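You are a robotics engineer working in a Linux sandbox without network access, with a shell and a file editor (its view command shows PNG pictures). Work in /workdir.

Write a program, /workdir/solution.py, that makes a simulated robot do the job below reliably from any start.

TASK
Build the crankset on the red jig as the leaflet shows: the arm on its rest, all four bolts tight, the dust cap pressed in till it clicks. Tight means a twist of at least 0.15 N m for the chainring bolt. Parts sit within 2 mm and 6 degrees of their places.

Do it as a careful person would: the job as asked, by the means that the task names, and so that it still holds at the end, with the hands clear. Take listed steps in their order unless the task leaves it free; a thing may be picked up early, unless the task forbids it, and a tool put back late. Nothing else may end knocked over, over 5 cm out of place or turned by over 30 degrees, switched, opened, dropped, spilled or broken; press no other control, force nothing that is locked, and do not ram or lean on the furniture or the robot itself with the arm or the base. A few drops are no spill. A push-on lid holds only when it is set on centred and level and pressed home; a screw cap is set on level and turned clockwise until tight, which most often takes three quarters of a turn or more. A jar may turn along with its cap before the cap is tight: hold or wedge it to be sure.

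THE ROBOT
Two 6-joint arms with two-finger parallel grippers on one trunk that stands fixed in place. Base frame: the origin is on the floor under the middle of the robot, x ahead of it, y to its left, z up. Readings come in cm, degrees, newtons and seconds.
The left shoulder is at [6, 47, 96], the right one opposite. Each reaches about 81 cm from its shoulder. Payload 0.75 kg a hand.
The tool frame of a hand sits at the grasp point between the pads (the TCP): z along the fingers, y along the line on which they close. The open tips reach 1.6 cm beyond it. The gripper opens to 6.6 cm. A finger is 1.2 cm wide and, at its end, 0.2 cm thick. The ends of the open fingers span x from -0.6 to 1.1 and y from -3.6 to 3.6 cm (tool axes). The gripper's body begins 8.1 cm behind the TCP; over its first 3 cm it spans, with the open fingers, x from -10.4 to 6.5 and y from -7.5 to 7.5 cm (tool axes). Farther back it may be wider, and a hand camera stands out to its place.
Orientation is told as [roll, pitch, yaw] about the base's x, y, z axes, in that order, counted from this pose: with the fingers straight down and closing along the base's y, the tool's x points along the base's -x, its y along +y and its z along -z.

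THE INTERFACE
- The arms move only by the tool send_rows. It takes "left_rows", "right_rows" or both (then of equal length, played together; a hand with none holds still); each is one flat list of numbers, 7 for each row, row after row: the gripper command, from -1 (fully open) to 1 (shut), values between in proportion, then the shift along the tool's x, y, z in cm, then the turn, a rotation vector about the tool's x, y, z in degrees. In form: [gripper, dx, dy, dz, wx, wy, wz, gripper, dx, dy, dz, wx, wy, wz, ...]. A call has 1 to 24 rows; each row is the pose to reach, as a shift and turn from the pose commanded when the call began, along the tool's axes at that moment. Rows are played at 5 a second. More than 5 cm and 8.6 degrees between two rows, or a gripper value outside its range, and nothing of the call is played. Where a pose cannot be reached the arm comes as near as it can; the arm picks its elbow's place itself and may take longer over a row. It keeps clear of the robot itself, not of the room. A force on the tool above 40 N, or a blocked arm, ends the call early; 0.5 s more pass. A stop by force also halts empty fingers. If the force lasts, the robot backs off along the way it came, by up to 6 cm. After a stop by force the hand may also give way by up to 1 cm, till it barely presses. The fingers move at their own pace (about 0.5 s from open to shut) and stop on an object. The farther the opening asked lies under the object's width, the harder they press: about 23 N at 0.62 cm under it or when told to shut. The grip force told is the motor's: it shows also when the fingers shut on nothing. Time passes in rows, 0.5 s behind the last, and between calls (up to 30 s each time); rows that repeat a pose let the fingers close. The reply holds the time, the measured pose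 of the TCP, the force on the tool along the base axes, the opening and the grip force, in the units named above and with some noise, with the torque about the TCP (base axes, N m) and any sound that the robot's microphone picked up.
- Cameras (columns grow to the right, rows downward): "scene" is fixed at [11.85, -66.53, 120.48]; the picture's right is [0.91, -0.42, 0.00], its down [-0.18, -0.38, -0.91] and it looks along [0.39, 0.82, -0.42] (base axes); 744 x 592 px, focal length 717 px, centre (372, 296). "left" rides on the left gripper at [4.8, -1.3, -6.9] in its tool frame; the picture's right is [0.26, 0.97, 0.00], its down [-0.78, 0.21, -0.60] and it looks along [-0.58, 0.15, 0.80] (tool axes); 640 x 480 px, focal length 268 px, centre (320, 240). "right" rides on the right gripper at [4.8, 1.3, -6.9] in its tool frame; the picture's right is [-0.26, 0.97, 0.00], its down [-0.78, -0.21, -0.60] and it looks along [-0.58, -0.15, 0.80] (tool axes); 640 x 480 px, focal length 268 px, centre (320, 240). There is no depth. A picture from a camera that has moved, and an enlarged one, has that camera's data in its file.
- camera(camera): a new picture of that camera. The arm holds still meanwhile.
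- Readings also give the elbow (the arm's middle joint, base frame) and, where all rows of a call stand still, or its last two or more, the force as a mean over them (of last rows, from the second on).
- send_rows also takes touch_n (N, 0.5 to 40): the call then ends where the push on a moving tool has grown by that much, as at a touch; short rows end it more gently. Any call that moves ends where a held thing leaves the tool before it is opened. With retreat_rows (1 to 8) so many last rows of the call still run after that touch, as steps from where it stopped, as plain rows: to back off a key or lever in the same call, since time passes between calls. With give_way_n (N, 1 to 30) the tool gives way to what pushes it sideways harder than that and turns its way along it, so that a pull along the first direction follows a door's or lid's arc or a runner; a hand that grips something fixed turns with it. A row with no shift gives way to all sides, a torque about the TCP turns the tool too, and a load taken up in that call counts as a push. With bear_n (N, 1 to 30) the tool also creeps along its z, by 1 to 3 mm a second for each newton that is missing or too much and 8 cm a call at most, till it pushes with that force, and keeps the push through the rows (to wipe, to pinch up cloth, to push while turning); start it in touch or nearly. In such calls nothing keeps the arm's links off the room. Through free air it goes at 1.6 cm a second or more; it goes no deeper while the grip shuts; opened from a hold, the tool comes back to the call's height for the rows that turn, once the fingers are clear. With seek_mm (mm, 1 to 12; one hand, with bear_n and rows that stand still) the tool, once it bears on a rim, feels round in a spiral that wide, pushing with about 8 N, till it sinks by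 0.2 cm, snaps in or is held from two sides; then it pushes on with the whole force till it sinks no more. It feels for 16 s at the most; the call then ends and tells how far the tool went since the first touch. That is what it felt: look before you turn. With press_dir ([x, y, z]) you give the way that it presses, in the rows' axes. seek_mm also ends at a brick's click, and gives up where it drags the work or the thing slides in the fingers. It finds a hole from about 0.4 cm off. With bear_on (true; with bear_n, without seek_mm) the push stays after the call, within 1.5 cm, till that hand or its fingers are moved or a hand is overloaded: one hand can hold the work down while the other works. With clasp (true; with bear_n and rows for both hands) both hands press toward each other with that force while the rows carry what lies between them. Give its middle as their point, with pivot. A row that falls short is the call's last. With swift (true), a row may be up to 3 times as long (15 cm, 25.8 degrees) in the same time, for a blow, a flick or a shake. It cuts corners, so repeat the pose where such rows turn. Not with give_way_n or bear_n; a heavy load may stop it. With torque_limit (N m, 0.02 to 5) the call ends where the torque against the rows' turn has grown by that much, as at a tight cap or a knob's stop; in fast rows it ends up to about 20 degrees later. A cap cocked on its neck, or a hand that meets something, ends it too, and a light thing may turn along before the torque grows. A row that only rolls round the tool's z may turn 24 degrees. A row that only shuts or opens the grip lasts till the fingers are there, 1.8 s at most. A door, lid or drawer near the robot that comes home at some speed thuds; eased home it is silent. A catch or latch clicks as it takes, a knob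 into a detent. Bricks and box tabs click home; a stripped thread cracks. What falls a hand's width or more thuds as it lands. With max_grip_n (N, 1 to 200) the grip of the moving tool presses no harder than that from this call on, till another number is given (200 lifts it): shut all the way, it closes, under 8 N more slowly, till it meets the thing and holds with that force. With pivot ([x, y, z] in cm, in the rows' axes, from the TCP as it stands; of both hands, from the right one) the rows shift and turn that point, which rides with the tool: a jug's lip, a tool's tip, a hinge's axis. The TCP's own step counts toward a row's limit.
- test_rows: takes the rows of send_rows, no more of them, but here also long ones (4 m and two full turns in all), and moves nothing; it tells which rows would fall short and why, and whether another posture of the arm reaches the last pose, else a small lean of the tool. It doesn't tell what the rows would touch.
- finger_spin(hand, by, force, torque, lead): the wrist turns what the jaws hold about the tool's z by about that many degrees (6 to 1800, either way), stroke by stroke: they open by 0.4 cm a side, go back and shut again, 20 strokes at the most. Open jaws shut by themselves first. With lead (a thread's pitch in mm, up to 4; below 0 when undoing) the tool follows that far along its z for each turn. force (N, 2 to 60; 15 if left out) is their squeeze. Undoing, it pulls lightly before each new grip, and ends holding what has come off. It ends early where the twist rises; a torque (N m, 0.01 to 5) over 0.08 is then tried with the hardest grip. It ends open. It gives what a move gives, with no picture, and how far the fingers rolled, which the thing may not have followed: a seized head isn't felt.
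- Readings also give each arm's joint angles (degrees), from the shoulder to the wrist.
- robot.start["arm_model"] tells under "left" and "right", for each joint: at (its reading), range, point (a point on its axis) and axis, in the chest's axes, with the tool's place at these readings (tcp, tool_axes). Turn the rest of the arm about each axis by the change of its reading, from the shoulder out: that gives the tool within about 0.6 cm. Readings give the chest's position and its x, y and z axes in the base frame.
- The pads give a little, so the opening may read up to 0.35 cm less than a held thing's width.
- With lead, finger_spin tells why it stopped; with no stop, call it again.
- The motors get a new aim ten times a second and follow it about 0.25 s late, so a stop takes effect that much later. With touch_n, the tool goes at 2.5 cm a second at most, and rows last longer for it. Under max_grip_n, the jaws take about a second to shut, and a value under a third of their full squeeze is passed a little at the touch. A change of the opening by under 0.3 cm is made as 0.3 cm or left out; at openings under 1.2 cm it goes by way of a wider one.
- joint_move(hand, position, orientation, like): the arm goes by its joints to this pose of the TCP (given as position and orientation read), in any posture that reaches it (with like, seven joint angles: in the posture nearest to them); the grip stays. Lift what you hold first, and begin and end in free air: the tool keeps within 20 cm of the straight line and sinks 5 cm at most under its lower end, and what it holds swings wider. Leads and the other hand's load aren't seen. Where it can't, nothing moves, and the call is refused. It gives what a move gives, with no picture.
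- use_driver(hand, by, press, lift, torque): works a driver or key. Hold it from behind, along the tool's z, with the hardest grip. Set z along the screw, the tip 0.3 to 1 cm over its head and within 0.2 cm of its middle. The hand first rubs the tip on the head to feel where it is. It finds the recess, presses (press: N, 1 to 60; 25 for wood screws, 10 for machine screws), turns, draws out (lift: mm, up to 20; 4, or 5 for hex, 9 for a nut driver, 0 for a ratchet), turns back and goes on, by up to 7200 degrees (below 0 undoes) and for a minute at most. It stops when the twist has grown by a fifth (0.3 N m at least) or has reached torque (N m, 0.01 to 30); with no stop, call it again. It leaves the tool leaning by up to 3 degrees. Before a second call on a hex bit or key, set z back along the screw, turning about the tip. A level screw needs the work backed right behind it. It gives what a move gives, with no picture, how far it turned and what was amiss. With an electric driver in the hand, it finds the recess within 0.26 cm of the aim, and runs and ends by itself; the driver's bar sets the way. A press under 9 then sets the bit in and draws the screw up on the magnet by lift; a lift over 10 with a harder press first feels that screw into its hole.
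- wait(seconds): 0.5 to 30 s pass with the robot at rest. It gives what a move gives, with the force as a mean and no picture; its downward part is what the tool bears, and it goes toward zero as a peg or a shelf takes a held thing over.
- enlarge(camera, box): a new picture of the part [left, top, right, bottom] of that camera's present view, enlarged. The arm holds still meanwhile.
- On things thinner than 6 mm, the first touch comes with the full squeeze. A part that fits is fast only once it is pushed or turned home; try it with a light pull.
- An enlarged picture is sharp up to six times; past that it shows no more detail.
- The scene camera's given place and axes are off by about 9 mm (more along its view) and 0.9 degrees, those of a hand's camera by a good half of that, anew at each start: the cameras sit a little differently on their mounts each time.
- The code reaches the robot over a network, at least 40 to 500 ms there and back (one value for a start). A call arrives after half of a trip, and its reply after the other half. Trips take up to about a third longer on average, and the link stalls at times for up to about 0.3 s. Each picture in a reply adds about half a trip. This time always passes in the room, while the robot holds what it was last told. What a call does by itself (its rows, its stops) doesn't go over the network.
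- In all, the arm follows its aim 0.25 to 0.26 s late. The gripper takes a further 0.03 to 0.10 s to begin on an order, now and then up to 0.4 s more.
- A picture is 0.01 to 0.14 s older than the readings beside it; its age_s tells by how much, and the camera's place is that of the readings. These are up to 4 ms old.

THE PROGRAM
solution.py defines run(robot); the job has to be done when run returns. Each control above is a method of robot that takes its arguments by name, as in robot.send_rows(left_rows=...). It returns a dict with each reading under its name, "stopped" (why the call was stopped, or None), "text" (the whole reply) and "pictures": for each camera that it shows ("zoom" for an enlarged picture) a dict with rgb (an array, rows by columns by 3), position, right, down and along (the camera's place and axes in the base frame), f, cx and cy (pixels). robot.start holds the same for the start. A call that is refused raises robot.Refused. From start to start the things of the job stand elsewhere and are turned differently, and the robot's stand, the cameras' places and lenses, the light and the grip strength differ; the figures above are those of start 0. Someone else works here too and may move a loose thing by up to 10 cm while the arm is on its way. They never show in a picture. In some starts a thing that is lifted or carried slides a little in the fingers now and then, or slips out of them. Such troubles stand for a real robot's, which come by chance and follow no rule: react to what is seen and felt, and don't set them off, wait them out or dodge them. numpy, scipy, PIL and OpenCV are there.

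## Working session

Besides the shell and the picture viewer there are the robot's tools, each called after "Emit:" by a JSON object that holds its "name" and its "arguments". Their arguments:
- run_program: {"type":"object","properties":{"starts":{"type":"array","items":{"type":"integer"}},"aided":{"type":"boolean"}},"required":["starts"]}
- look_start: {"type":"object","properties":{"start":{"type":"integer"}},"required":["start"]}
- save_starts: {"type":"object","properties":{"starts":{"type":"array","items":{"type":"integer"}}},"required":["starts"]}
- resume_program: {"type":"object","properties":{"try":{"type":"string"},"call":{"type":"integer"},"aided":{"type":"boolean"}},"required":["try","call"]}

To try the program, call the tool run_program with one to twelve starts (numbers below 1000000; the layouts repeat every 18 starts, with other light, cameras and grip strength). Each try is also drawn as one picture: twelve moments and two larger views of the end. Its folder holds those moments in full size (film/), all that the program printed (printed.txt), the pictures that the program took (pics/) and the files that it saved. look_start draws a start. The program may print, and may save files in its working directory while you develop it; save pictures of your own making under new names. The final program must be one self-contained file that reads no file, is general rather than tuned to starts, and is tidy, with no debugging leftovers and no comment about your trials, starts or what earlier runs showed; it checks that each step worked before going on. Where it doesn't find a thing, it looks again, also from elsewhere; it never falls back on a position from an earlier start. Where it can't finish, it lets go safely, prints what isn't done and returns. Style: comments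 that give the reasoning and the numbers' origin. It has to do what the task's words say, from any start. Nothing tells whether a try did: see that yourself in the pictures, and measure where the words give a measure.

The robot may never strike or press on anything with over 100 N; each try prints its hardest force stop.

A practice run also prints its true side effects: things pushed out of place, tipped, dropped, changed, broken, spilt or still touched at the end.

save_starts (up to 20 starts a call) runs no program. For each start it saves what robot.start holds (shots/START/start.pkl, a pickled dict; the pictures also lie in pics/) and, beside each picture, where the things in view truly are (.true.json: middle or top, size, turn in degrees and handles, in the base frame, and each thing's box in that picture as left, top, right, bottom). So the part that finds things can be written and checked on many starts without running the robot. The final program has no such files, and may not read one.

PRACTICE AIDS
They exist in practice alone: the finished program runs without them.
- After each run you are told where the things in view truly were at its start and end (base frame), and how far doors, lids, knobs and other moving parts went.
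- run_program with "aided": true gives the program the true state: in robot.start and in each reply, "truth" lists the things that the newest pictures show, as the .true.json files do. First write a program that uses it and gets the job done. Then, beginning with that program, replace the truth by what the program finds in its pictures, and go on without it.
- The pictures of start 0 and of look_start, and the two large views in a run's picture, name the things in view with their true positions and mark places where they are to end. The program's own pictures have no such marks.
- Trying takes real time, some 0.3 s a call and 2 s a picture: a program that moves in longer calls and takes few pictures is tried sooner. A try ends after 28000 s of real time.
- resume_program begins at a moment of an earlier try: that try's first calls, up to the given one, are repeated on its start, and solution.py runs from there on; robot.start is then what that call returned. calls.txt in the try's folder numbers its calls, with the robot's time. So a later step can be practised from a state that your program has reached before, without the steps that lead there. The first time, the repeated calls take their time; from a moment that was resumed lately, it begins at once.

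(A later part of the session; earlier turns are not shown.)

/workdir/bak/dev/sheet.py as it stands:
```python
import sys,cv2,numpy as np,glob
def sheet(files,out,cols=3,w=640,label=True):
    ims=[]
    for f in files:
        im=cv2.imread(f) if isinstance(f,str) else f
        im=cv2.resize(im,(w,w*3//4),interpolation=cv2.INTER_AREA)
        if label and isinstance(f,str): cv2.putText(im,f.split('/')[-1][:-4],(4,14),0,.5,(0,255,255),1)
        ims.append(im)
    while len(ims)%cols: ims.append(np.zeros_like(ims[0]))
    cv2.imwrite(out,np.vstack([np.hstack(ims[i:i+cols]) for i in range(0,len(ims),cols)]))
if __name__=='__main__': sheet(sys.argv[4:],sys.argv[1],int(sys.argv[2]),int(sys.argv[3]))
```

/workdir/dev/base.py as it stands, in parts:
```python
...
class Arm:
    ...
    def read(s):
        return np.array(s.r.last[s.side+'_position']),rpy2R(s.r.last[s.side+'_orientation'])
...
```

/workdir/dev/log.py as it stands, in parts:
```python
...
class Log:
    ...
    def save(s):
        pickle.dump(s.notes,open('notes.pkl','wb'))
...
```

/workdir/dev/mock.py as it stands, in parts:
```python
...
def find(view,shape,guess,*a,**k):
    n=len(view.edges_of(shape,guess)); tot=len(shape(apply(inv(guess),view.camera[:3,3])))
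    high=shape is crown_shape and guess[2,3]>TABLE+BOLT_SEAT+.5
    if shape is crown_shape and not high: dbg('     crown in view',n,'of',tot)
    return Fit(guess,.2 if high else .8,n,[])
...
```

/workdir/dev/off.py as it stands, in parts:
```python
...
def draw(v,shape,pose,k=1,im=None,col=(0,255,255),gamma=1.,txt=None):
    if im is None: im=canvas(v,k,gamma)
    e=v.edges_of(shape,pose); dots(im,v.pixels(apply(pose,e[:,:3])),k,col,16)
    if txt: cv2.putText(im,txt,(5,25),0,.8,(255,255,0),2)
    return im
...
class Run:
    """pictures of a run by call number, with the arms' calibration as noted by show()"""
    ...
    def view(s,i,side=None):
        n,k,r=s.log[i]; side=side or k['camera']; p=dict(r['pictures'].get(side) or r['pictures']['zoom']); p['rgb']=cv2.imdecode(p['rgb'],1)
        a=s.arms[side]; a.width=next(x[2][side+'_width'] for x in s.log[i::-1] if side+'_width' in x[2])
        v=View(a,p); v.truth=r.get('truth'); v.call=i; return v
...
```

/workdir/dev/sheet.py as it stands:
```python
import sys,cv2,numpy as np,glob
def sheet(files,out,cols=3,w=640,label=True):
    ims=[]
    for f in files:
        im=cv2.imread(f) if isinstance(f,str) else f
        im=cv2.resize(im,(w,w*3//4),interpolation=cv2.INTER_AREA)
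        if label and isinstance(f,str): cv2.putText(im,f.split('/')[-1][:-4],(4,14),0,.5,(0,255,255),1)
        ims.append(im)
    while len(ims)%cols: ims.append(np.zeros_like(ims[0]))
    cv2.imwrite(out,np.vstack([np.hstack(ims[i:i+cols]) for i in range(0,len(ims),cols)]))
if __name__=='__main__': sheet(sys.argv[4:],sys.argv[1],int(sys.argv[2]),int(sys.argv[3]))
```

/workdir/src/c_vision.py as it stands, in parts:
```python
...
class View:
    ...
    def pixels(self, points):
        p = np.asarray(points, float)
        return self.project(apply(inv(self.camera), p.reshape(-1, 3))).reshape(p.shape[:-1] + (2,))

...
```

View /workdir/runs/038_start62/film.png

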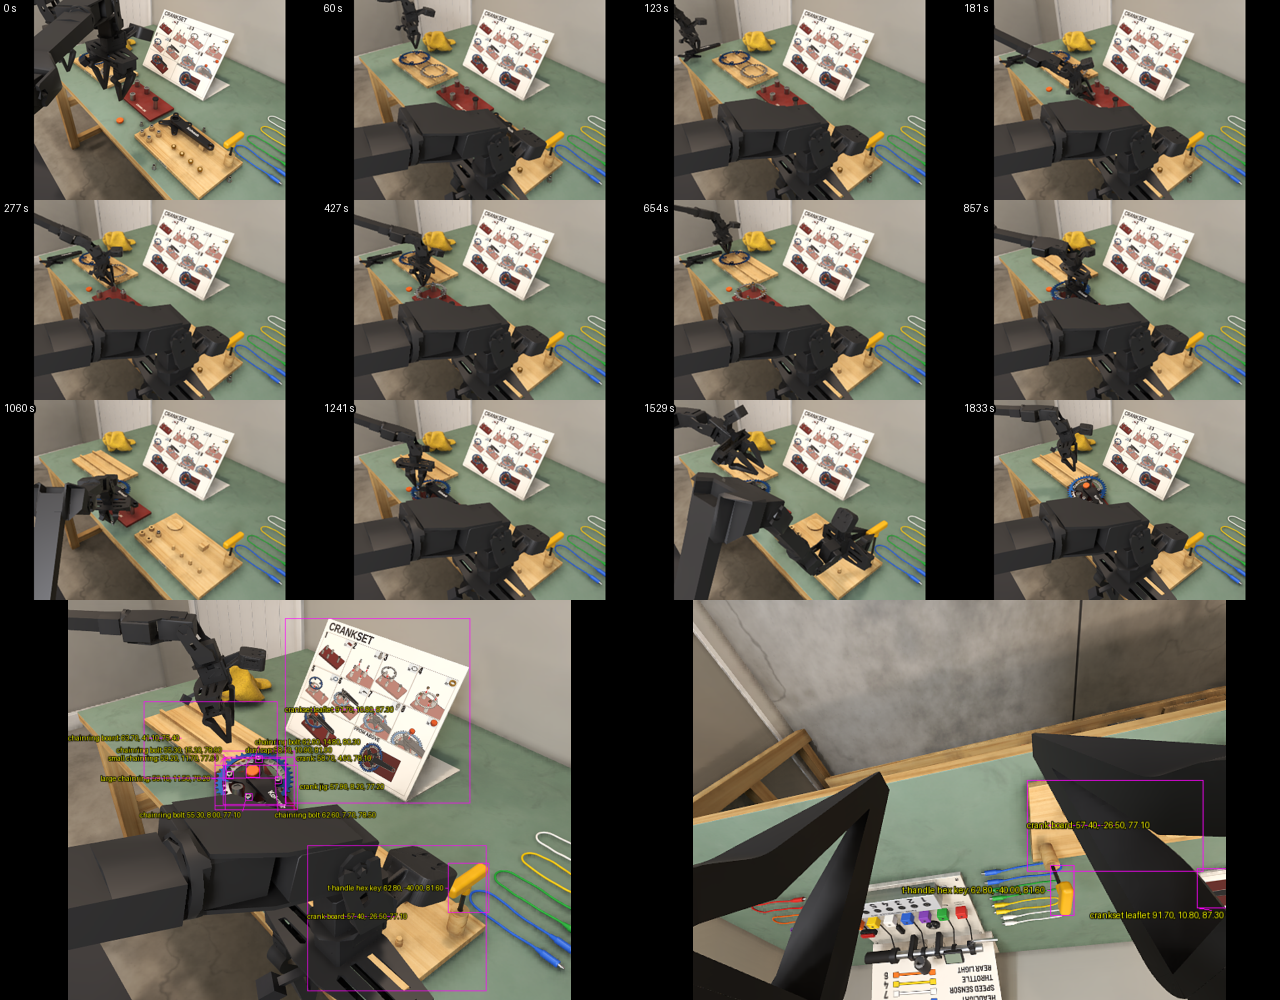

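```bash
cd /workdir && rm -f /tmp/a.png; D=runs/038_start62; grep -n "== 33" -A22 $D/dbg.txt | cut -d- -f2- | cut -c1-190 | head -16; python3 - <<'E'
from PIL import Image,ImageDraw
import glob
D='/workdir/runs/038_start62/'
exec(open('/workdir/dev/off.py').read())
R=Run('038_start62'); im=Image.new('RGB',(1600,1000))
T=[n for n in R.shows if n[1]=='tip' and n[2]>805][:16]
for k,n in enumerate(T):
    i=n[2]-1 if R.log[n[2]-1][0]=='enlarge' else n[2]; v=R.view(i); c=v.pixels(n[7][1][:3,3][None])[0]
    a=draw(v,tip_shape,n[7][0],2,gamma=.6)[...,::-1]; x,y=(2*c).astype(int)
    t=Image.fromarray(a).crop((x-100,y-80,x+100,y+120)); ImageDraw.Draw(t).text((2,2),str(n[2]),fill='red'); im.paste(t,(200*(k%8),200*(k//8)))
for k,f in enumerate(('v0931_jig.jpg','v0951_jig.jpg')): im.paste(Image.open(D+f).resize((800,600)),(800*k,400))
im.save('/tmp/a.png')
for i in range(931,946):
    n,k,r=R.log[i]
    if 'left_position' in r: print(i,len(k.get('left_rows',[]))//7,np.array(r['left_position']),np.array(r['left_orientation']),np.array(r['left_contact_force']),np.array(r['left_joint angles'])[[0,4,5]],r.get('heard'))
E
```

```text
630:[929 1625 84m] == 33 pushing the jig back
[931 1627 84m]   jig 0.484 [ 0.04  0.03  5.23  0.03  0.07 -0.43]
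[931 1627 84m]   push [95 45] 3.487 [ -47.83   38.06  110.05   83.31   37.46 -133.51]
[935 1635 84m]    drag 0 [0.36 0.28 0.22 0.36] [0. 0. 0. 0. 0. 0.] [-9.7, 5.3, 5.8]
[936 1636 84m]    drag 1 [0.66 0.64 0.33 0.96] [ 0.21  0.   -0.01  0.06  0.01 -0.02] [-11.2, 4.2, 5.2]
[937 1637 84m]    drag 2 [0.96 0.92 0.37 1.43] [ 0.61  0.   -0.03  0.12  0.07 -0.04] [-17.1, 6.0, 7.3]
[938 1638 84m]    drag 2 [0.95 0.97 0.37 1.6 ] [ 1.19  0.   -0.1   0.15  0.15 -0.01] [-17.8, 4.7, 5.9]
[939 1638 85m]    drag 2 [0.94 0.98 0.37 1.66] [ 1.76  0.   -0.17  0.13  0.25  0.04] [-18.5, 3.9, 6.8]
[940 1639 85m]    drag 2 [0.94 0.99 0.37 1.46] [ 2.34  0.   -0.23  0.14  0.34  0.04] [-20.6, 4.5, 7.4]
[941 1640 85m]    drag 2 [0.93 0.98 0.37 1.39] [ 2.92  0.   -0.26  0.25  0.43 -0.02] [-20.0, 1.3, 6.4]
[942 1641 85m]    drag 2 [0.51 0.52 0.38 0.9 ] [ 3.5   0.   -0.26  0.42  0.51 -0.16] [-13.5, 0.4, 3.3]
[943 1642 85m]    drag 3 [0.45 0.04 0.37 0.02] [ 3.78  0.   -0.29  0.4   0.6  -0.12] [-24.4, 6.0, 8.2]
[944 1643 85m] MISHAP the left arm stopped: stopped in row 1 (left hand): the force on the tool passed its limit at 40 N (the readings are from after the stop); the commanded pose is now the
[951 1652 86m]   jig 0.26 [ 2.87  1.11  5.   -0.27  3.13  6.76]
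[953 1656 86m]   jig 0.267 [2.65 1.04 5.41 0.05 1.32 8.12]
[953 1656 86m]   push [20 40] 2.606 [-18.32  38.5  104.87 -75.12  34.84 115.64]
932 18 [44.57 20.81 79.18] [ -2.1 -44.3  14.4] [-4.   4.   4.1] [ 49.3 -78.4  38.4] None
933 4 [44.61 20.73 76.22] [ -1.9 -44.3  13.9] [-4.5  5.9  5.5] [ 49.3 -83.3  37.7] None
934 2 [45.79 20.9  76.14] [ -1.6 -44.3  13.6] [-8.3  6.4  5.5] [ 47.8 -83.2  37.1] None
935 1 [45.8  20.79 75.93] [ -1.4 -44.   13.1] [-9.7  5.3  5.8] [ 47.8 -83.3  36.7] None
936 1 [45.83 20.58 75.82] [ -1.4 -43.8  12.5] [-11.2   4.2   5.2] [ 47.7 -83.4  36.2] None
937 1 [45.86 20.46 75.78] [ -1.5 -43.7  12.1] [-17.1   6.    7.3] [ 47.8 -83.7  36. ] None
938 1 [45.87 20.41 75.78] [ -1.6 -43.7  12. ] [-17.8   4.7   5.9] [ 47.8 -83.8  35.9] None
939 1 [45.88 20.4  75.78] [ -1.4 -43.7  11.8] [-18.5   3.9   6.8] [ 47.8 -83.7  35.9] None
940 1 [45.88 20.39 75.78] [ -1.4 -43.6  12. ] [-20.6   4.5   7.4] [ 47.8 -83.2  35.9] None
941 1 [45.89 20.39 75.78] [ -1.3 -43.5  12. ] [-20.    1.3   6.4] [ 47.8 -83.   35.9] None
942 1 [46.3  20.85 75.77] [ -1.6 -43.8  12.7] [-13.5   0.4   3.3] [ 47.  -83.7  36. ] None
943 1 [46.66 21.45 75.78] [ -1.2 -43.8  13.3] [-24.4   6.    8.2] [ 46.2 -83.5  36.1] None
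944 1 [47.7  22.55 75.93] [ -0.7 -44.   14.1] [0.7 2.4 5.2] [ 44.4 -83.3  36.1] None
945 1 [47.53 23.35 75.93] [  0.1 -44.1  15.2] [-12.5   9.   11.6] [ 44.1 -82.5  37.1] None
```

View /tmp/a.png

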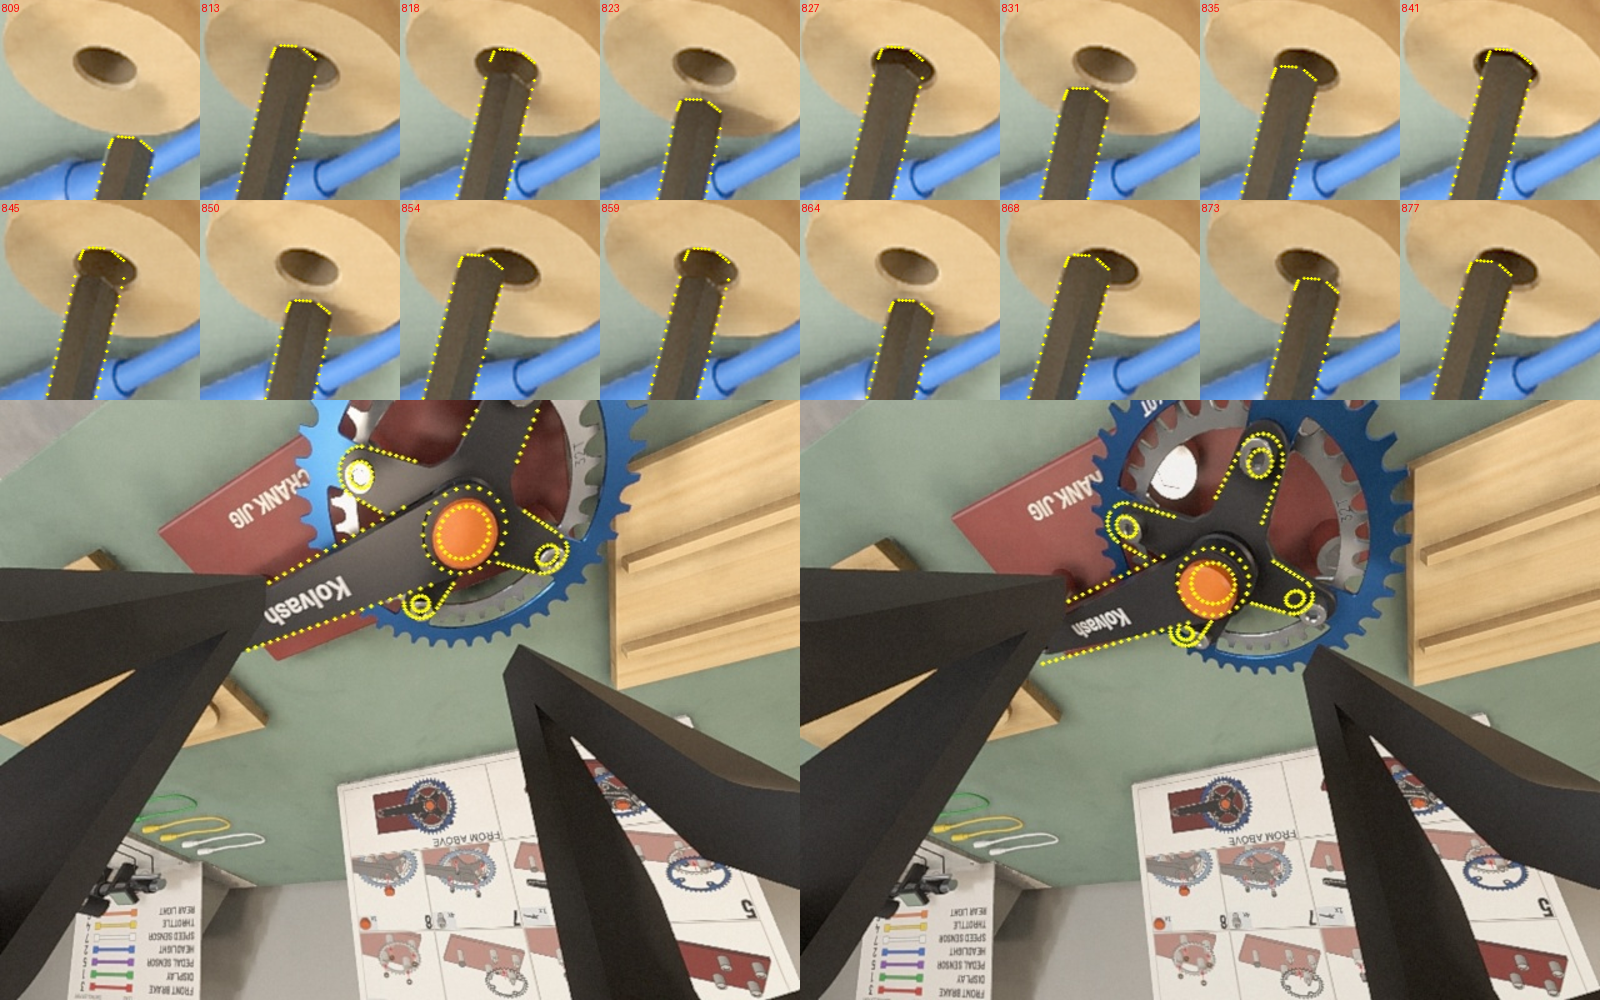

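```bash
cd /workdir && D=runs/038_start62; awk -F'[][ ]' '$2>=1036 && $2<=1066' $D/dbg.txt | grep "drag" | cut -c1-150 | awk 'NR%2==1'; echo; awk -F'[][ ]' '$2>=218 && $2<=242' runs/036_start8/dbg.txt | grep "drag" | cut -c1-150 | awk 'NR%3==1'; grep "drawn" $D/dbg.txt; grep -n "def grasp_costs" -A16 src/i_handle.py | cut -d- -f2-; grep -n "^GAP" src/*.py; cat > /tmp/t6.py <<'E'
exec(open('/workdir/dev/off.py').read())
for d in ('038_start62','038_start69'):
  R=Run(d)
  T=[n for n in R.shows if n[1]=='tip' and len(n[7])>1 and n[2]>660 and abs(n[7][1][2,3]-80)<.5][:12]
  for n in T:
    i=n[2]-1 if R.log[n[2]-1][0]=='enlarge' else n[2]; v=R.view(i); m=n[7][1]
    f=find(v,holder_shape,m,(.4,.4,.01,.1,.1,.01),count=800)
    print(n[2],round(f.share,2),(f.pose-m)[:2,3],'tip',(n[7][0]-f.pose)[:2,3])
E
python3 /tmp/t6.py
```

```text
[1040 1776 92m]    drag 0 [-0.04  0.07 -0.17  0.13] [0. 0. 0. 0. 0. 0.] [-10.5, 9.3, 3.3]
[1042 1778 92m]    drag 2 [-0.1   0.14 -0.14  0.14] [ 0.06  0.    0.04 -0.1  -0.02  0.03] [-11.2, 10.4, 2.4]
[1044 1779 92m]    drag 4 [-0.02 -0.03 -0.06  0.04] [ 0.14  0.    0.13 -0.22 -0.06  0.11] [-11.6, 11.6, 3.2]
[1046 1781 92m]    drag 6 [ 0.29  0.18 -0.    0.12] [ 0.05  0.    0.02 -0.04  0.06 -0.03] [-14.0, 12.5, 2.8]
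[1048 1783 92m]    drag 8 [0.85 0.22 0.21 0.45] [ 0.27  0.   -0.13  0.14 -0.01 -0.08] [-22.4, 19.7, 6.8]
[1050 1784 92m]    drag 9 [1.08 0.43 0.28 0.98] [ 0.82  0.   -0.19  0.42 -0.52 -0.18] [-16.9, 13.1, 7.5]
[1052 1786 92m]    drag 9 [0.99 0.54 0.28 0.98] [ 1.57  0.   -0.22  0.48 -0.95 -0.2 ] [-22.3, 16.2, 6.3]
[1054 1788 92m]    drag 9 [0.81 0.69 0.26 1.08] [ 2.33  0.   -0.18  0.54 -1.13 -0.25] [-16.6, 7.7, 6.4]
[1056 1789 93m]    drag 9 [0.8  0.71 0.27 0.65] [ 3.    0.   -0.11  0.77 -1.19 -0.44] [-15.0, 5.3, 6.6]
[1058 1791 93m]    drag 9 [0.8  0.71 0.26 0.73] [ 3.68  0.   -0.02  0.98 -1.25 -0.45] [-25.0, 13.0, 5.8]
[1060 1792 93m]    drag 9 [0.79 0.73 0.26 0.53] [ 4.38  0.    0.09  1.16 -1.33 -0.55] [-25.6, 10.0, 5.4]
[1062 1794 93m]    drag 9 [0.78 0.73 0.27 0.63] [ 5.11  0.    0.23  1.24 -1.42 -0.48] [-24.0, 7.3, 5.6]
[1064 1796 93m]    drag 9 [0.77 0.74 0.25 0.89] [ 5.84  0.    0.38  1.33 -1.52 -0.41] [-16.2, -2.6, 7.4]

[222 393 12m]    drag 0 [0.19 0.08 0.09 0.2 ] [0. 0. 0. 0. 0. 0.] [-9.3, 9.0, 5.4]
[225 397 12m]    drag 2 [0.99 0.87 0.2  1.26] [ 0.78  0.   -0.08  0.27 -0.01 -0.36] [-14.8, 8.8, 9.4]
[228 400 12m]    drag 2 [0.96 0.98 0.22 1.3 ] [ 2.11  0.   -0.03  0.41 -0.26 -0.54] [-12.8, 2.9, 7.6]
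[231 403 12m]    drag 2 [0.94 1.04 0.22 1.62] [ 3.48  0.    0.13  0.67 -0.5  -0.78] [-15.8, 1.5, 8.1]
[234 407 12m]    drag 2 [0.49 0.47 0.21 0.83] [ 4.7   0.    0.21  0.07 -0.75 -0.24] [-17.9, 2.5, 10.4]
[237 410 13m]    drag 5 [0.5  0.17 0.24 0.54] [ 5.45  0.    0.03  0.25 -0.81 -0.44] [-23.4, 5.3, 12.3]
[141 213 7m]   drawn [-3.27 -9.99  0.    0.    0.    3.53] [ -3.22 -10.2    0.     0.     0.    -0.  ]
21:    def grasp_costs(self, arm, part, poses, gap=GAP):
        """What each of a part's grasps costs, with the part at this pose or at each of these."""
        kind = part.kind
        tools = poses[..., None, None, :, :] @ kind.grasps[kind.taken]
        cost = arm.strain(tools) + (LEANS / 30) ** 2
        ok = np.isfinite(cost)
        if ok.any():
            room, balls = self.room(part), hand_balls(kind.width + gap)
            ends = balls[:, 2] > 0
            body = clearance(room, balls[~ends], tools[ok])
            clear = np.minimum(body, clearance(room, balls[ends], tools[ok]) + 0.1) > 0
            cost[ok] += np.where(clear, 2 * (1 - body).clip(0) ** 2, np.inf)
        table = np.full(poses.shape[:-2] + kind.grasps.shape[:2], np.inf)
        table[..., kind.taken, :] = cost
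        return table

    def plan(self, arm, part, goal):
src/i_handle.py:5:GAP = 1.2  # the fingers open this much wider than the part
809 0.64 [-0.19  0.29] tip [ 0.85 -0.18]
813 0.54 [-0.16  0.28] tip [-0.19 -0.05]
818 0.61 [-0.16  0.29] tip [-0.02  0.12]
823 0.61 [-0.17  0.26] tip [ 0.64 -0.79]
827 0.61 [-0.18  0.25] tip [-0.1   0.05]
831 0.62 [-0.19  0.27] tip [ 0.42 -0.82]
835 0.62 [-0.16  0.27] tip [ 0.11 -0.36]
841 0.6 [-0.15  0.26] tip [-0.04  0.1 ]
845 0.64 [-0.15  0.26] tip [-0.12  0.04]
850 0.64 [-0.14  0.28] tip [ 0.71 -0.73]
854 0.58 [-0.14  0.28] tip [-0.14 -0.37]
859 0.65 [-0.15  0.28] tip [-0.07  0.08]
667 0.65 [-0.  0.] tip [ 1.39 -0.82]
672 0.61 [0.01 0.04] tip [-0.62  0.32]
677 0.61 [0.01 0.02] tip [-0.08  0.1 ]
683 0.61 [0.   0.02] tip [-0.13  0.07]
```

```bash
cd /workdir; wc -l src/*.py; cat src/j_key.py
```

```text
    92 src/a_geom.py
    87 src/b_kin.py
   329 src/c_vision.py
   331 src/d_shapes.py
   154 src/e_calib.py
    94 src/f_room.py
   361 src/g_arm.py
   218 src/h_survey.py
   302 src/i_handle.py
   317 src/j_key.py
   513 src/k_job.py
    13 src/z_run.py
  2811 total
# ---------------------------------------------------------------------------------------------
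# The hex key.  Only the right arm reaches its holder and only the left one the jig, so it is
# handed over: the right hand takes the handle's end from the side, the left its middle.  The left
# hand leans, so that its camera sees the tip past the handle and so that it reaches farther.
# ---------------------------------------------------------------------------------------------

HANDLE = shift(z=HANDLE_HEIGHT)
RIGHT_ON_KEY = grasp_at(np.array([-2.3, 0, 10.45]), 0, 82)
LEFT_ON_KEY = np.array([shift(0.3) @ HANDLE @ tool_axes(180, lean) @ shift(-0.32, 0, -0.9)
                        for lean in range(22, 33, 2)])
KEY_REACH = 62 + 0.5 * np.arange(6)  # how far from the shoulder each of these turns a bolt with ease
TIP_ROW = 36  # any higher in the picture, a bolt's head is cut off; lower, the handle hides it
ROWS_A_CM = 20
MEETING = flat(32, 1, TABLE + 11, 68)  # easy for both arms, and the tip clears the crankset
KEY_OPENING = KEY.width + 2.0
# The key has 6 degrees of play either way.  Once a head is seated, its twist grows by some
# 0.005 N m a degree.  Friction and side loads blur the reading by up to 0.1 N m.
KEY_PLAY, TWIST_STEPS = 6.5, np.arange(7, 57, 7)
TWIST = 0.3  # N m, twice what is asked


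def swung(tool, point, angle, height):
    """A tool pose turned about the upright through `point` (tool frame), and raised."""
    axis = shift(*apply(tool, point))
    return raised(axis @ turn(2, angle) @ inv(axis) @ tool, height)


class Mechanic(Handler):
    def __init__(self, robot):
        super().__init__(robot)
        self.board = self.left_to_right = None
        self.key_is_out = False

    def has_key(self, arm):
        return arm.load is not None and arm.load.kind is KEY

    def take_key(self):
        arm, stand = self.right, self.board @ KEY_STAND
        self.park(self.left)
        if arm.bend > 0:
            self.park(arm)
            arm.bend = -1
            arm.anchor(LEVEL_HAND)
        target = stand @ RIGHT_ON_KEY
        arm.go(raised(target, 8), raised(target, 3.5), opening=KEY_OPENING)
        arm.go(raised(target, 2), raised(target, 1), target, pace=1.5)
        arm.grip(0)
        dbg("  key gripped", arm.miss(target, TIP), arm.width)  # DEV
        if not self.holds(arm, KEY):
            raise Mishap("the hex key is not in the fingers")
        arm.load, arm.held, self.key_is_out = Part(KEY, stand), inv(arm.tool) @ stand, True
        arm.go(raised(arm.tool, 2), raised(arm.tool, 6), raised(arm.tool, 10), pace=1.5, free=False)

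    def see_key(self, arm, guess, spread):
        """The key's pose, as this arm's camera sees it."""
        view = arm.look()
        found = find(view, about(key_shape, HANDLE), guess @ HANDLE,
                     (spread, spread, spread, 1, 1.5, 1.5), count=1200)
        show("key", view, (key_shape, found.pose @ inv(HANDLE)))  # DEV
        dbg("  key", found.share, to_steps(inv(guess @ HANDLE) @ found.pose))  # DEV
        if found.share < 0.4:
            raise Mishap("the hex key is not to be seen")
        return found.pose @ inv(HANDLE)

    def hold_key(self, arm, key, grasp):
        """The pads square the handle, but leave it where it is along them."""
        off = to_steps(inv(arm.tool) @ key @ grasp) * (1, 0, 1, 0, 1, 0)
        arm.held = from_steps(off) @ inv(grasp)

    def pass_key(self, giver, taker, key, grasp):
        """The taker comes along its fingers; the giver lets go only when the taker holds."""
        taker.go(key @ grasp @ shift(z=-2), key @ grasp, pace=1.5)
        taker.grip(0)
        dbg("  passed", to_steps(inv(taker.tool) @ key @ grasp), taker.width)  # DEV
        if not self.holds(taker, KEY):
            raise Mishap("the hex key was not handed over")
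        self.hold_key(taker, key, grasp)
        taker.load, giver.load = giver.load, None
        giver.grip(KEY_OPENING)
        giver.go(giver.tool @ shift(z=-2), giver.tool @ shift(z=-5), pace=2, free=False)

    def tip_row(self, grasp):
        """Where in the left hand's picture the key's tip shows."""
        (f, centre), tip = self.left.lens, inv(grasp @ self.left.mount)[..., :3, 3]
        return centre[1] + f * tip[..., 1] / tip[..., 2]

    def key_to_left(self):
        """The left hand leans as lets its camera see the tip best, or more if a bolt is far."""
        left, right = self.arms
        if not self.has_key(right):
            raise Unreachable("the hex key is not at hand")
        reach = max(left.reach(part.pose[:3, 3]) for part in self.parts if part.fitted and part.kind is BOLT)
        grasp = LEFT_ON_KEY[max(np.argmin(np.abs(self.tip_row(LEFT_ON_KEY) - TIP_ROW)),
                                np.searchsorted(KEY_REACH[:-1], reach))]
        dbg("  key reach", reach, self.tip_row(grasp))  # DEV
        right.go(MEETING @ inv(right.held))
        key = right.tool @ right.held
        left.go(raised(key @ grasp @ shift(z=-7), 3), key @ grasp @ shift(z=-7), opening=KEY_OPENING)
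        key = self.see_key(left, key, 0.6)
        left.go(key @ grasp @ shift(z=-5))
        key = self.see_key(left, key, 0.15)
        self.left_to_right = right.tool @ right.held @ inv(key)
        self.pass_key(right, left, key, grasp)
        right.go(right.tool @ shift(z=-6))

    def see_head(self, view, bolt, heights=(0.0,)):
        """The pose of a bolt at one of these heights over `bolt`, x toward a corner of its recess."""
        found = max((find(view, crown_shape, raised(bolt, z), (0.13, 0.13, 0.01, 0.1, 0.1, 0.01))
                     for z in heights), key=lambda f: f.share)
        dbg("  crown", found.share, found.seen)  # DEV
        if found.share < 0.3 or found.seen < 30:  # glare may wipe out much of its rim
            raise Mishap("a bolt's head is not to be seen")
        poses = np.array([found.pose @ turn(2, yaw) for yaw in range(0, 60, 3)])
        scores = [likeness(view, view.edges_of(recess_shape, pose), pose[None], 1)[0] for pose in poses]
        found = fit([view], lambda eye: np.vstack([head_shape(eye), recess_shape(eye)]),
                    poses[np.argmax(scores)], (0.03, 0.03, 0.003, 0.1, 0.1, 3), (3, 2, 2))
        dbg("  head", found.share, max(scores), found.pose[:3, 3] - bolt[:3, 3], "phase", yaw_of(found.pose) % 60)  # DEV
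        return flat(*found.pose[:3, 3], yaw_of(found.pose))

    def see_tip(self, view):
        """The key sways in the fingers, about the pads."""
        arm = self.left
        pads = inv(arm.held) @ PADS
        found = find(view, about(key_shape, pads), view.tool @ PADS, (0.005, 0.005, 0.005, 0.5, 0.8, 0.01))
        dbg("  tip", found.share, to_steps(inv(view.tool @ PADS) @ found.pose))  # DEV
        if found.share > 0.4:
            arm.held = inv(view.tool) @ found.pose @ inv(pads)

    def key_on(self, bolt):
        """Of the key's six poses on a bolt's head, the one from which it turns far and with ease."""
        arm = self.left
        keys = [bolt @ flat(0, 0, BOLT_LENGTH, yaw) for yaw in range(0, 360, 60)]
        tools = np.array([[key @ turn(2, -a) @ inv(arm.held) for a in (0, *TWIST_STEPS)] for key in keys])
        cost = np.maximum.accumulate(arm.strain(tools, 1.0), 1)[:, 2:] - 0.25 * TWIST_STEPS[1:]
        if not np.isfinite(cost.min()):
            raise Unreachable("the hex key does not reach a bolt")
        return keys[np.argmin(cost.min(1))]

    def aim_key(self, part, spin=0.0, anew=False):
        """Hold the tip beside a bolt's head, away from the crank's arm; measure both in one picture."""
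        arm, key = self.left, self.key_on(part.pose @ turn(2, spin))
        back = np.clip((TIP_ROW - self.tip_row(inv(arm.held))) / ROWS_A_CM, 0, 1)
        sides = np.array([key @ shift(back, y, 0.6) for y in (-1.15, 1.15)])
        side = sides[np.argmax(clearance(self.room(part), np.zeros((1, 4)), sides).clip(0, 1.1))]
        arm.travel(self.room(), raised(side, 1.2) @ inv(arm.held), side @ inv(arm.held))
        if anew:
            self.look_at_load(arm, self.view_of_load(arm))
        view = arm.zoom(np.vstack([ball(key[:3, 3], 1.1), ball(apply(arm.tool @ arm.held, UP), 1.2)]))
        part.pose = self.see_head(view, part.pose)
        self.see_tip(view)
        show("aim", view, (key_shape, view.tool @ arm.held), (head_shape, part.pose), (recess_shape, part.pose))  # DEV
        return flat(*apply(part.pose, BOLT_LENGTH * UP),
                    yaw_of(key) + wrap(yaw_of(part.pose) + spin - yaw_of(key), 60))

    def seat_key(self, part, inward):
        """Tap the key into a bolt's recess, 0.38 cm deep.  A picture leaves the head's place along
        the line of sight open; a touch on the spider beside it, 0.8 cm lower, tells that."""
        arm = self.left
        part.pose = raised(part.pose, TABLE + BOLT_SEAT - part.pose[2, 3])
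        self.aim_key(part, anew=True)
        ledge = shift(*(1.45 * inward + (SHANK_LENGTH - BOLT_LENGTH) * UP)) @ self.key_on(part.pose)
        arm.travel(self.room(), raised(ledge, 1.8) @ inv(arm.held))
        arm.go(raised(ledge, 0.7) @ inv(arm.held), pace=1.0)
        depth = Tapper(arm, ledge @ inv(arm.held), arm.held[:3, 3]).feel(0.4)
        dbg("  felt", depth, "tilt", tilt_of(arm.tool @ arm.held))  # DEV
        if abs(depth) > 0.5:
            raise Mishap("the hex key has not found the spider")
        part.pose = raised(part.pose, -depth)
        for spin in (0, 0, 6, -6, 18, -18, 30):
            mouth = self.aim_key(part, spin)
            arm.go(raised(mouth, 0.6) @ inv(arm.held), pace=1.0)
            tapper = Tapper(arm, mouth @ inv(arm.held), arm.held[:3, 3])
            if any(tapper.tap(0.3, 0.5)[2] > 0.2 for _ in range(6)):
                return
        raise Mishap("the hex key does not go into a bolt")

    def twist_key(self):
        """Turn the seated key step by step; gives the twist reached and how far the bolt went.

        The last wrist joint bears the twist, less by the cosine of the hand's lean.  A handle that
        pries the fingers apart tells as much: that takes the grip (over 20 N) times 1 cm of pad.
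        """
        arm, start, width, twists = self.left, self.left.tool, self.left.width, [0.0]
        poses = np.array([swung(start, arm.held[:3, 3], -angle, -0.25) for angle in TWIST_STEPS])
        poses = poses[np.isfinite(np.maximum.accumulate(arm.strain(poses, 0.5)))]
        for aim in arm.commands(poses)[0]:
            arm.send([aim] * 3)
            twists.append(np.dot(arm.reply["left_ft_torque"], arm.tool[:3, 2]) / start[2, 2])
            dbg("   twist", twists[-1], "w", arm.width, "yaw", yaw_of(arm.tool @ arm.held), "lag", backward(arm.shoulder, aim)[5] - arm.q[5], -arm.miss(start, arm.held[:3, 3])[:3], TRUTH(apply(start, arm.held[:3, 3]))[:1])  # DEV
            if arm.width > width + 0.15:
                twists += [TWIST] * 2
            if np.mean(twists[-2:]) >= TWIST:
                break
        return np.mean(twists[-2:]), max(arm.miss(start, TIP)[3] - KEY_PLAY, 0)

    def draw_key(self, part):
        """Under the least twist the key binds, and would lift the crankset off the jig.  So it is
        rocked about the middle of its play as it rises, and a picture has to show it free."""
        arm, start, tip = self.left, self.left.tool, self.left.held[:3, 3]
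        for middle in KEY_PLAY + np.array([0, 2, -2, 4, -4]):
            rows = ([(middle / 2, 0), (middle, 0)]
                    + [(middle + 2.5 * (-1) ** (k // 2), 0.05 * k) for k in range(12)]
                    + [(middle, 0.8), (middle, 1.1)])
            arm.send(arm.commands([swung(start, tip, *row) for row in rows])[0])
            view = arm.zoom(ball(apply(part.pose, BOLT_LENGTH * UP), 1.7))
            down, up = (find(view, crown_shape, raised(part.pose, z), (0.06, 0.06, 0.03, 0.1, 0.1, 0.01))
                        for z in (0, arm.tool[2, 3] - start[2, 3]))
            show("out", view, (crown_shape, down.pose), (crown_shape, up.pose))  # DEV
            dbg("   out", down.share, up.share, TRUTH(part.pose[:3, 3])[:1])  # DEV
            if up.share < max(down.share, 0.35):
                return
            arm.go(swung(start, tip, middle, 0.1), pace=0.3, free=False)
        arm.load = None
        arm.grip(KEY_OPENING)
        raise Unreachable("the hex key is stuck in a bolt")

    def key_to_right(self):
        left, right = self.arms
        if not self.has_key(left):
            return
        meeting = inv(self.left_to_right) @ MEETING
        left.travel(self.room(), meeting @ inv(left.held))
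        self.look_at_load(left, self.view_of_load(left))
        key = self.left_to_right @ left.tool @ left.held
        right.go(key @ RIGHT_ON_KEY @ shift(z=-5), opening=KEY_OPENING)
        self.pass_key(left, right, key, RIGHT_ON_KEY)
        key = self.see_key(left, inv(self.left_to_right) @ right.tool @ right.held, 0.15)
        self.hold_key(right, self.left_to_right @ key, RIGHT_ON_KEY)

    def see_holder(self):
        """The right hand hides the holder from its own camera, so the left one looks from afar."""
        arm, mouth = self.left, raised(self.board @ KEY_STAND, HOLDER_DEPTH)
        distance = max(27, arm.reach(mouth[:3, 3]) - 70)  # well clear of the right hand
        arm.travel(self.room(), arm.viewpoint(self.room(), mouth[:3, 3], distance, lean=50))
        view = arm.zoom(ball(mouth[:3, 3], 4))
        found = find(view, holder_shape, mouth, (1.2, 1.2, 0.01, 0.1, 0.1, 0.01), count=2500)
        show("holder", view, (holder_shape, found.pose))  # DEV
        dbg("  holder", found.share, to_steps(inv(mouth) @ found.pose), norm(view.camera[:3, 3] - mouth[:3, 3]))  # DEV
        if found.share < 0.3:
            raise Mishap("the hex key's holder is not to be seen")
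        return found.pose

    def tip_offset(self, mouth, height=0.0):
        """How far the key's tip lies beside the holder's mouth; None if it is not seen."""
        view = self.left.zoom(ball(mouth[:3, 3], 4))
        found = find(view, tip_shape, raised(mouth, height), (0.5, 0.5, 0.005, 1, 3, 0.5), count=1500)
        show("tip", view, (tip_shape, found.pose), (holder_shape, mouth))  # DEV
        dbg("  tip", found.share, (found.pose - mouth)[:3, 3], to_steps(inv(mouth) @ found.pose)[3:])  # DEV
        return (found.pose - mouth)[:3, 3] * (1, 1, 0) if found.share > 0.4 else None

    def return_key(self):
        """The hole leaves under 1 mm of play, and each touch swings the key a little in the
        fingers.  So the tip is set down lightly, and aimed anew from where it is seen to stand."""
        arm = self.right
        if not self.key_is_out:
            return
        if not self.has_key(arm):
            raise Unreachable("the hex key is not in the right hand")
        self.park(self.left)
        home, tip, stops = self.board @ KEY_STAND @ inv(arm.held), arm.held[:3, 3], [HOLDER_DEPTH + 0.1]

        def height():
            """Of the tip over the holder's top, which is where it has mostly been stopped."""
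            return -arm.miss(home, tip)[2] - np.median(stops)

        def goes_in():
            while arm.sink(0.35) > 0.15 and height() > -0.9:
                continue
            dbg("  key tap", height(), np.median(stops), arm.miss(home, tip))  # DEV
            return height() < -0.55

        arm.go(raised(home, 10))
        mouth = self.see_holder()
        arm.go(raised(home, HOLDER_DEPTH + 1.8), raised(home, HOLDER_DEPTH + 0.9), pace=1.5)
        offset, drop, last = self.tip_offset(mouth, height()), height(), np.zeros(3)
        # The aims circle the hole's middle, since a picture may err by as much as the play.
        for aside in polar(0.05 * np.sqrt(np.arange(16)), 137.5 * np.arange(16)):
            # Shoulder, elbow and the hand's roll move the tip; the waist's steps are too coarse.
            move = aside - (last if offset is None else offset) - drop * UP
            there, last = arm.q + arm.fine_step(tip, move, (1, 2, 5)), aside
            if not drop:  # by itself, or the lagging arm would drag the tip over the top
                arm.go(arm.true_pose(arm.q - arm.nod(0.7)))
            arm.go(*(arm.true_pose(there - arm.nod(lift)) for lift in (0.8, 0.4)), pace=0.4)
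            if goes_in():
                break
            offset = self.tip_offset(mouth)
            if offset is not None and norm(offset) < 0.17 and goes_in():  # it may just have rubbed
                break
            stops, drop = [*stops, height() + np.median(stops)], 0.0
        else:
            raise Mishap("the hex key does not go into its holder")
        arm.go(raised(home, HOLDER_DEPTH - 1.5), raised(home, 0.3), pace=1.0, free=False)
        dbg("  key down", arm.miss(home, tip))  # DEV
        arm.load, self.key_is_out = None, False
        arm.grip(KEY_OPENING)
        arm.go(raised(arm.tool, 3), raised(arm.tool, 6), free=False)
        offset = self.tip_offset(mouth)
        if offset is None or norm(offset) > 0.6:
            raise Unreachable("the hex key is not seen standing in its holder")

    def abandon_key(self):
        """A key that will not go back is let go with its tip on the table or the empty board."""
        for arm in filter(self.has_key, self.arms):
            self.use(arm)
            if arm is self.left:
                places, cost = self.spots(Part(BOLT, np.eye(4)), [arm])
            else:
                places, cost = self.board @ shift(2, 0, BOARD_TOP)[None], np.zeros(1)
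            tools = places[:, None] @ np.array([turn(2, a) @ inv(arm.held) for a in range(0, 360, 15)])
            cost = cost[:, None] + arm.strain(tools)
            target = tools[np.unravel_index(np.argmin(cost), cost.shape)]
            arm.go(raised(target, 9), raised(target, 2), target, pace=2)
            arm.load = None
            arm.grip(6.6)
            arm.go(arm.tool @ shift(z=-4), free=False)
```

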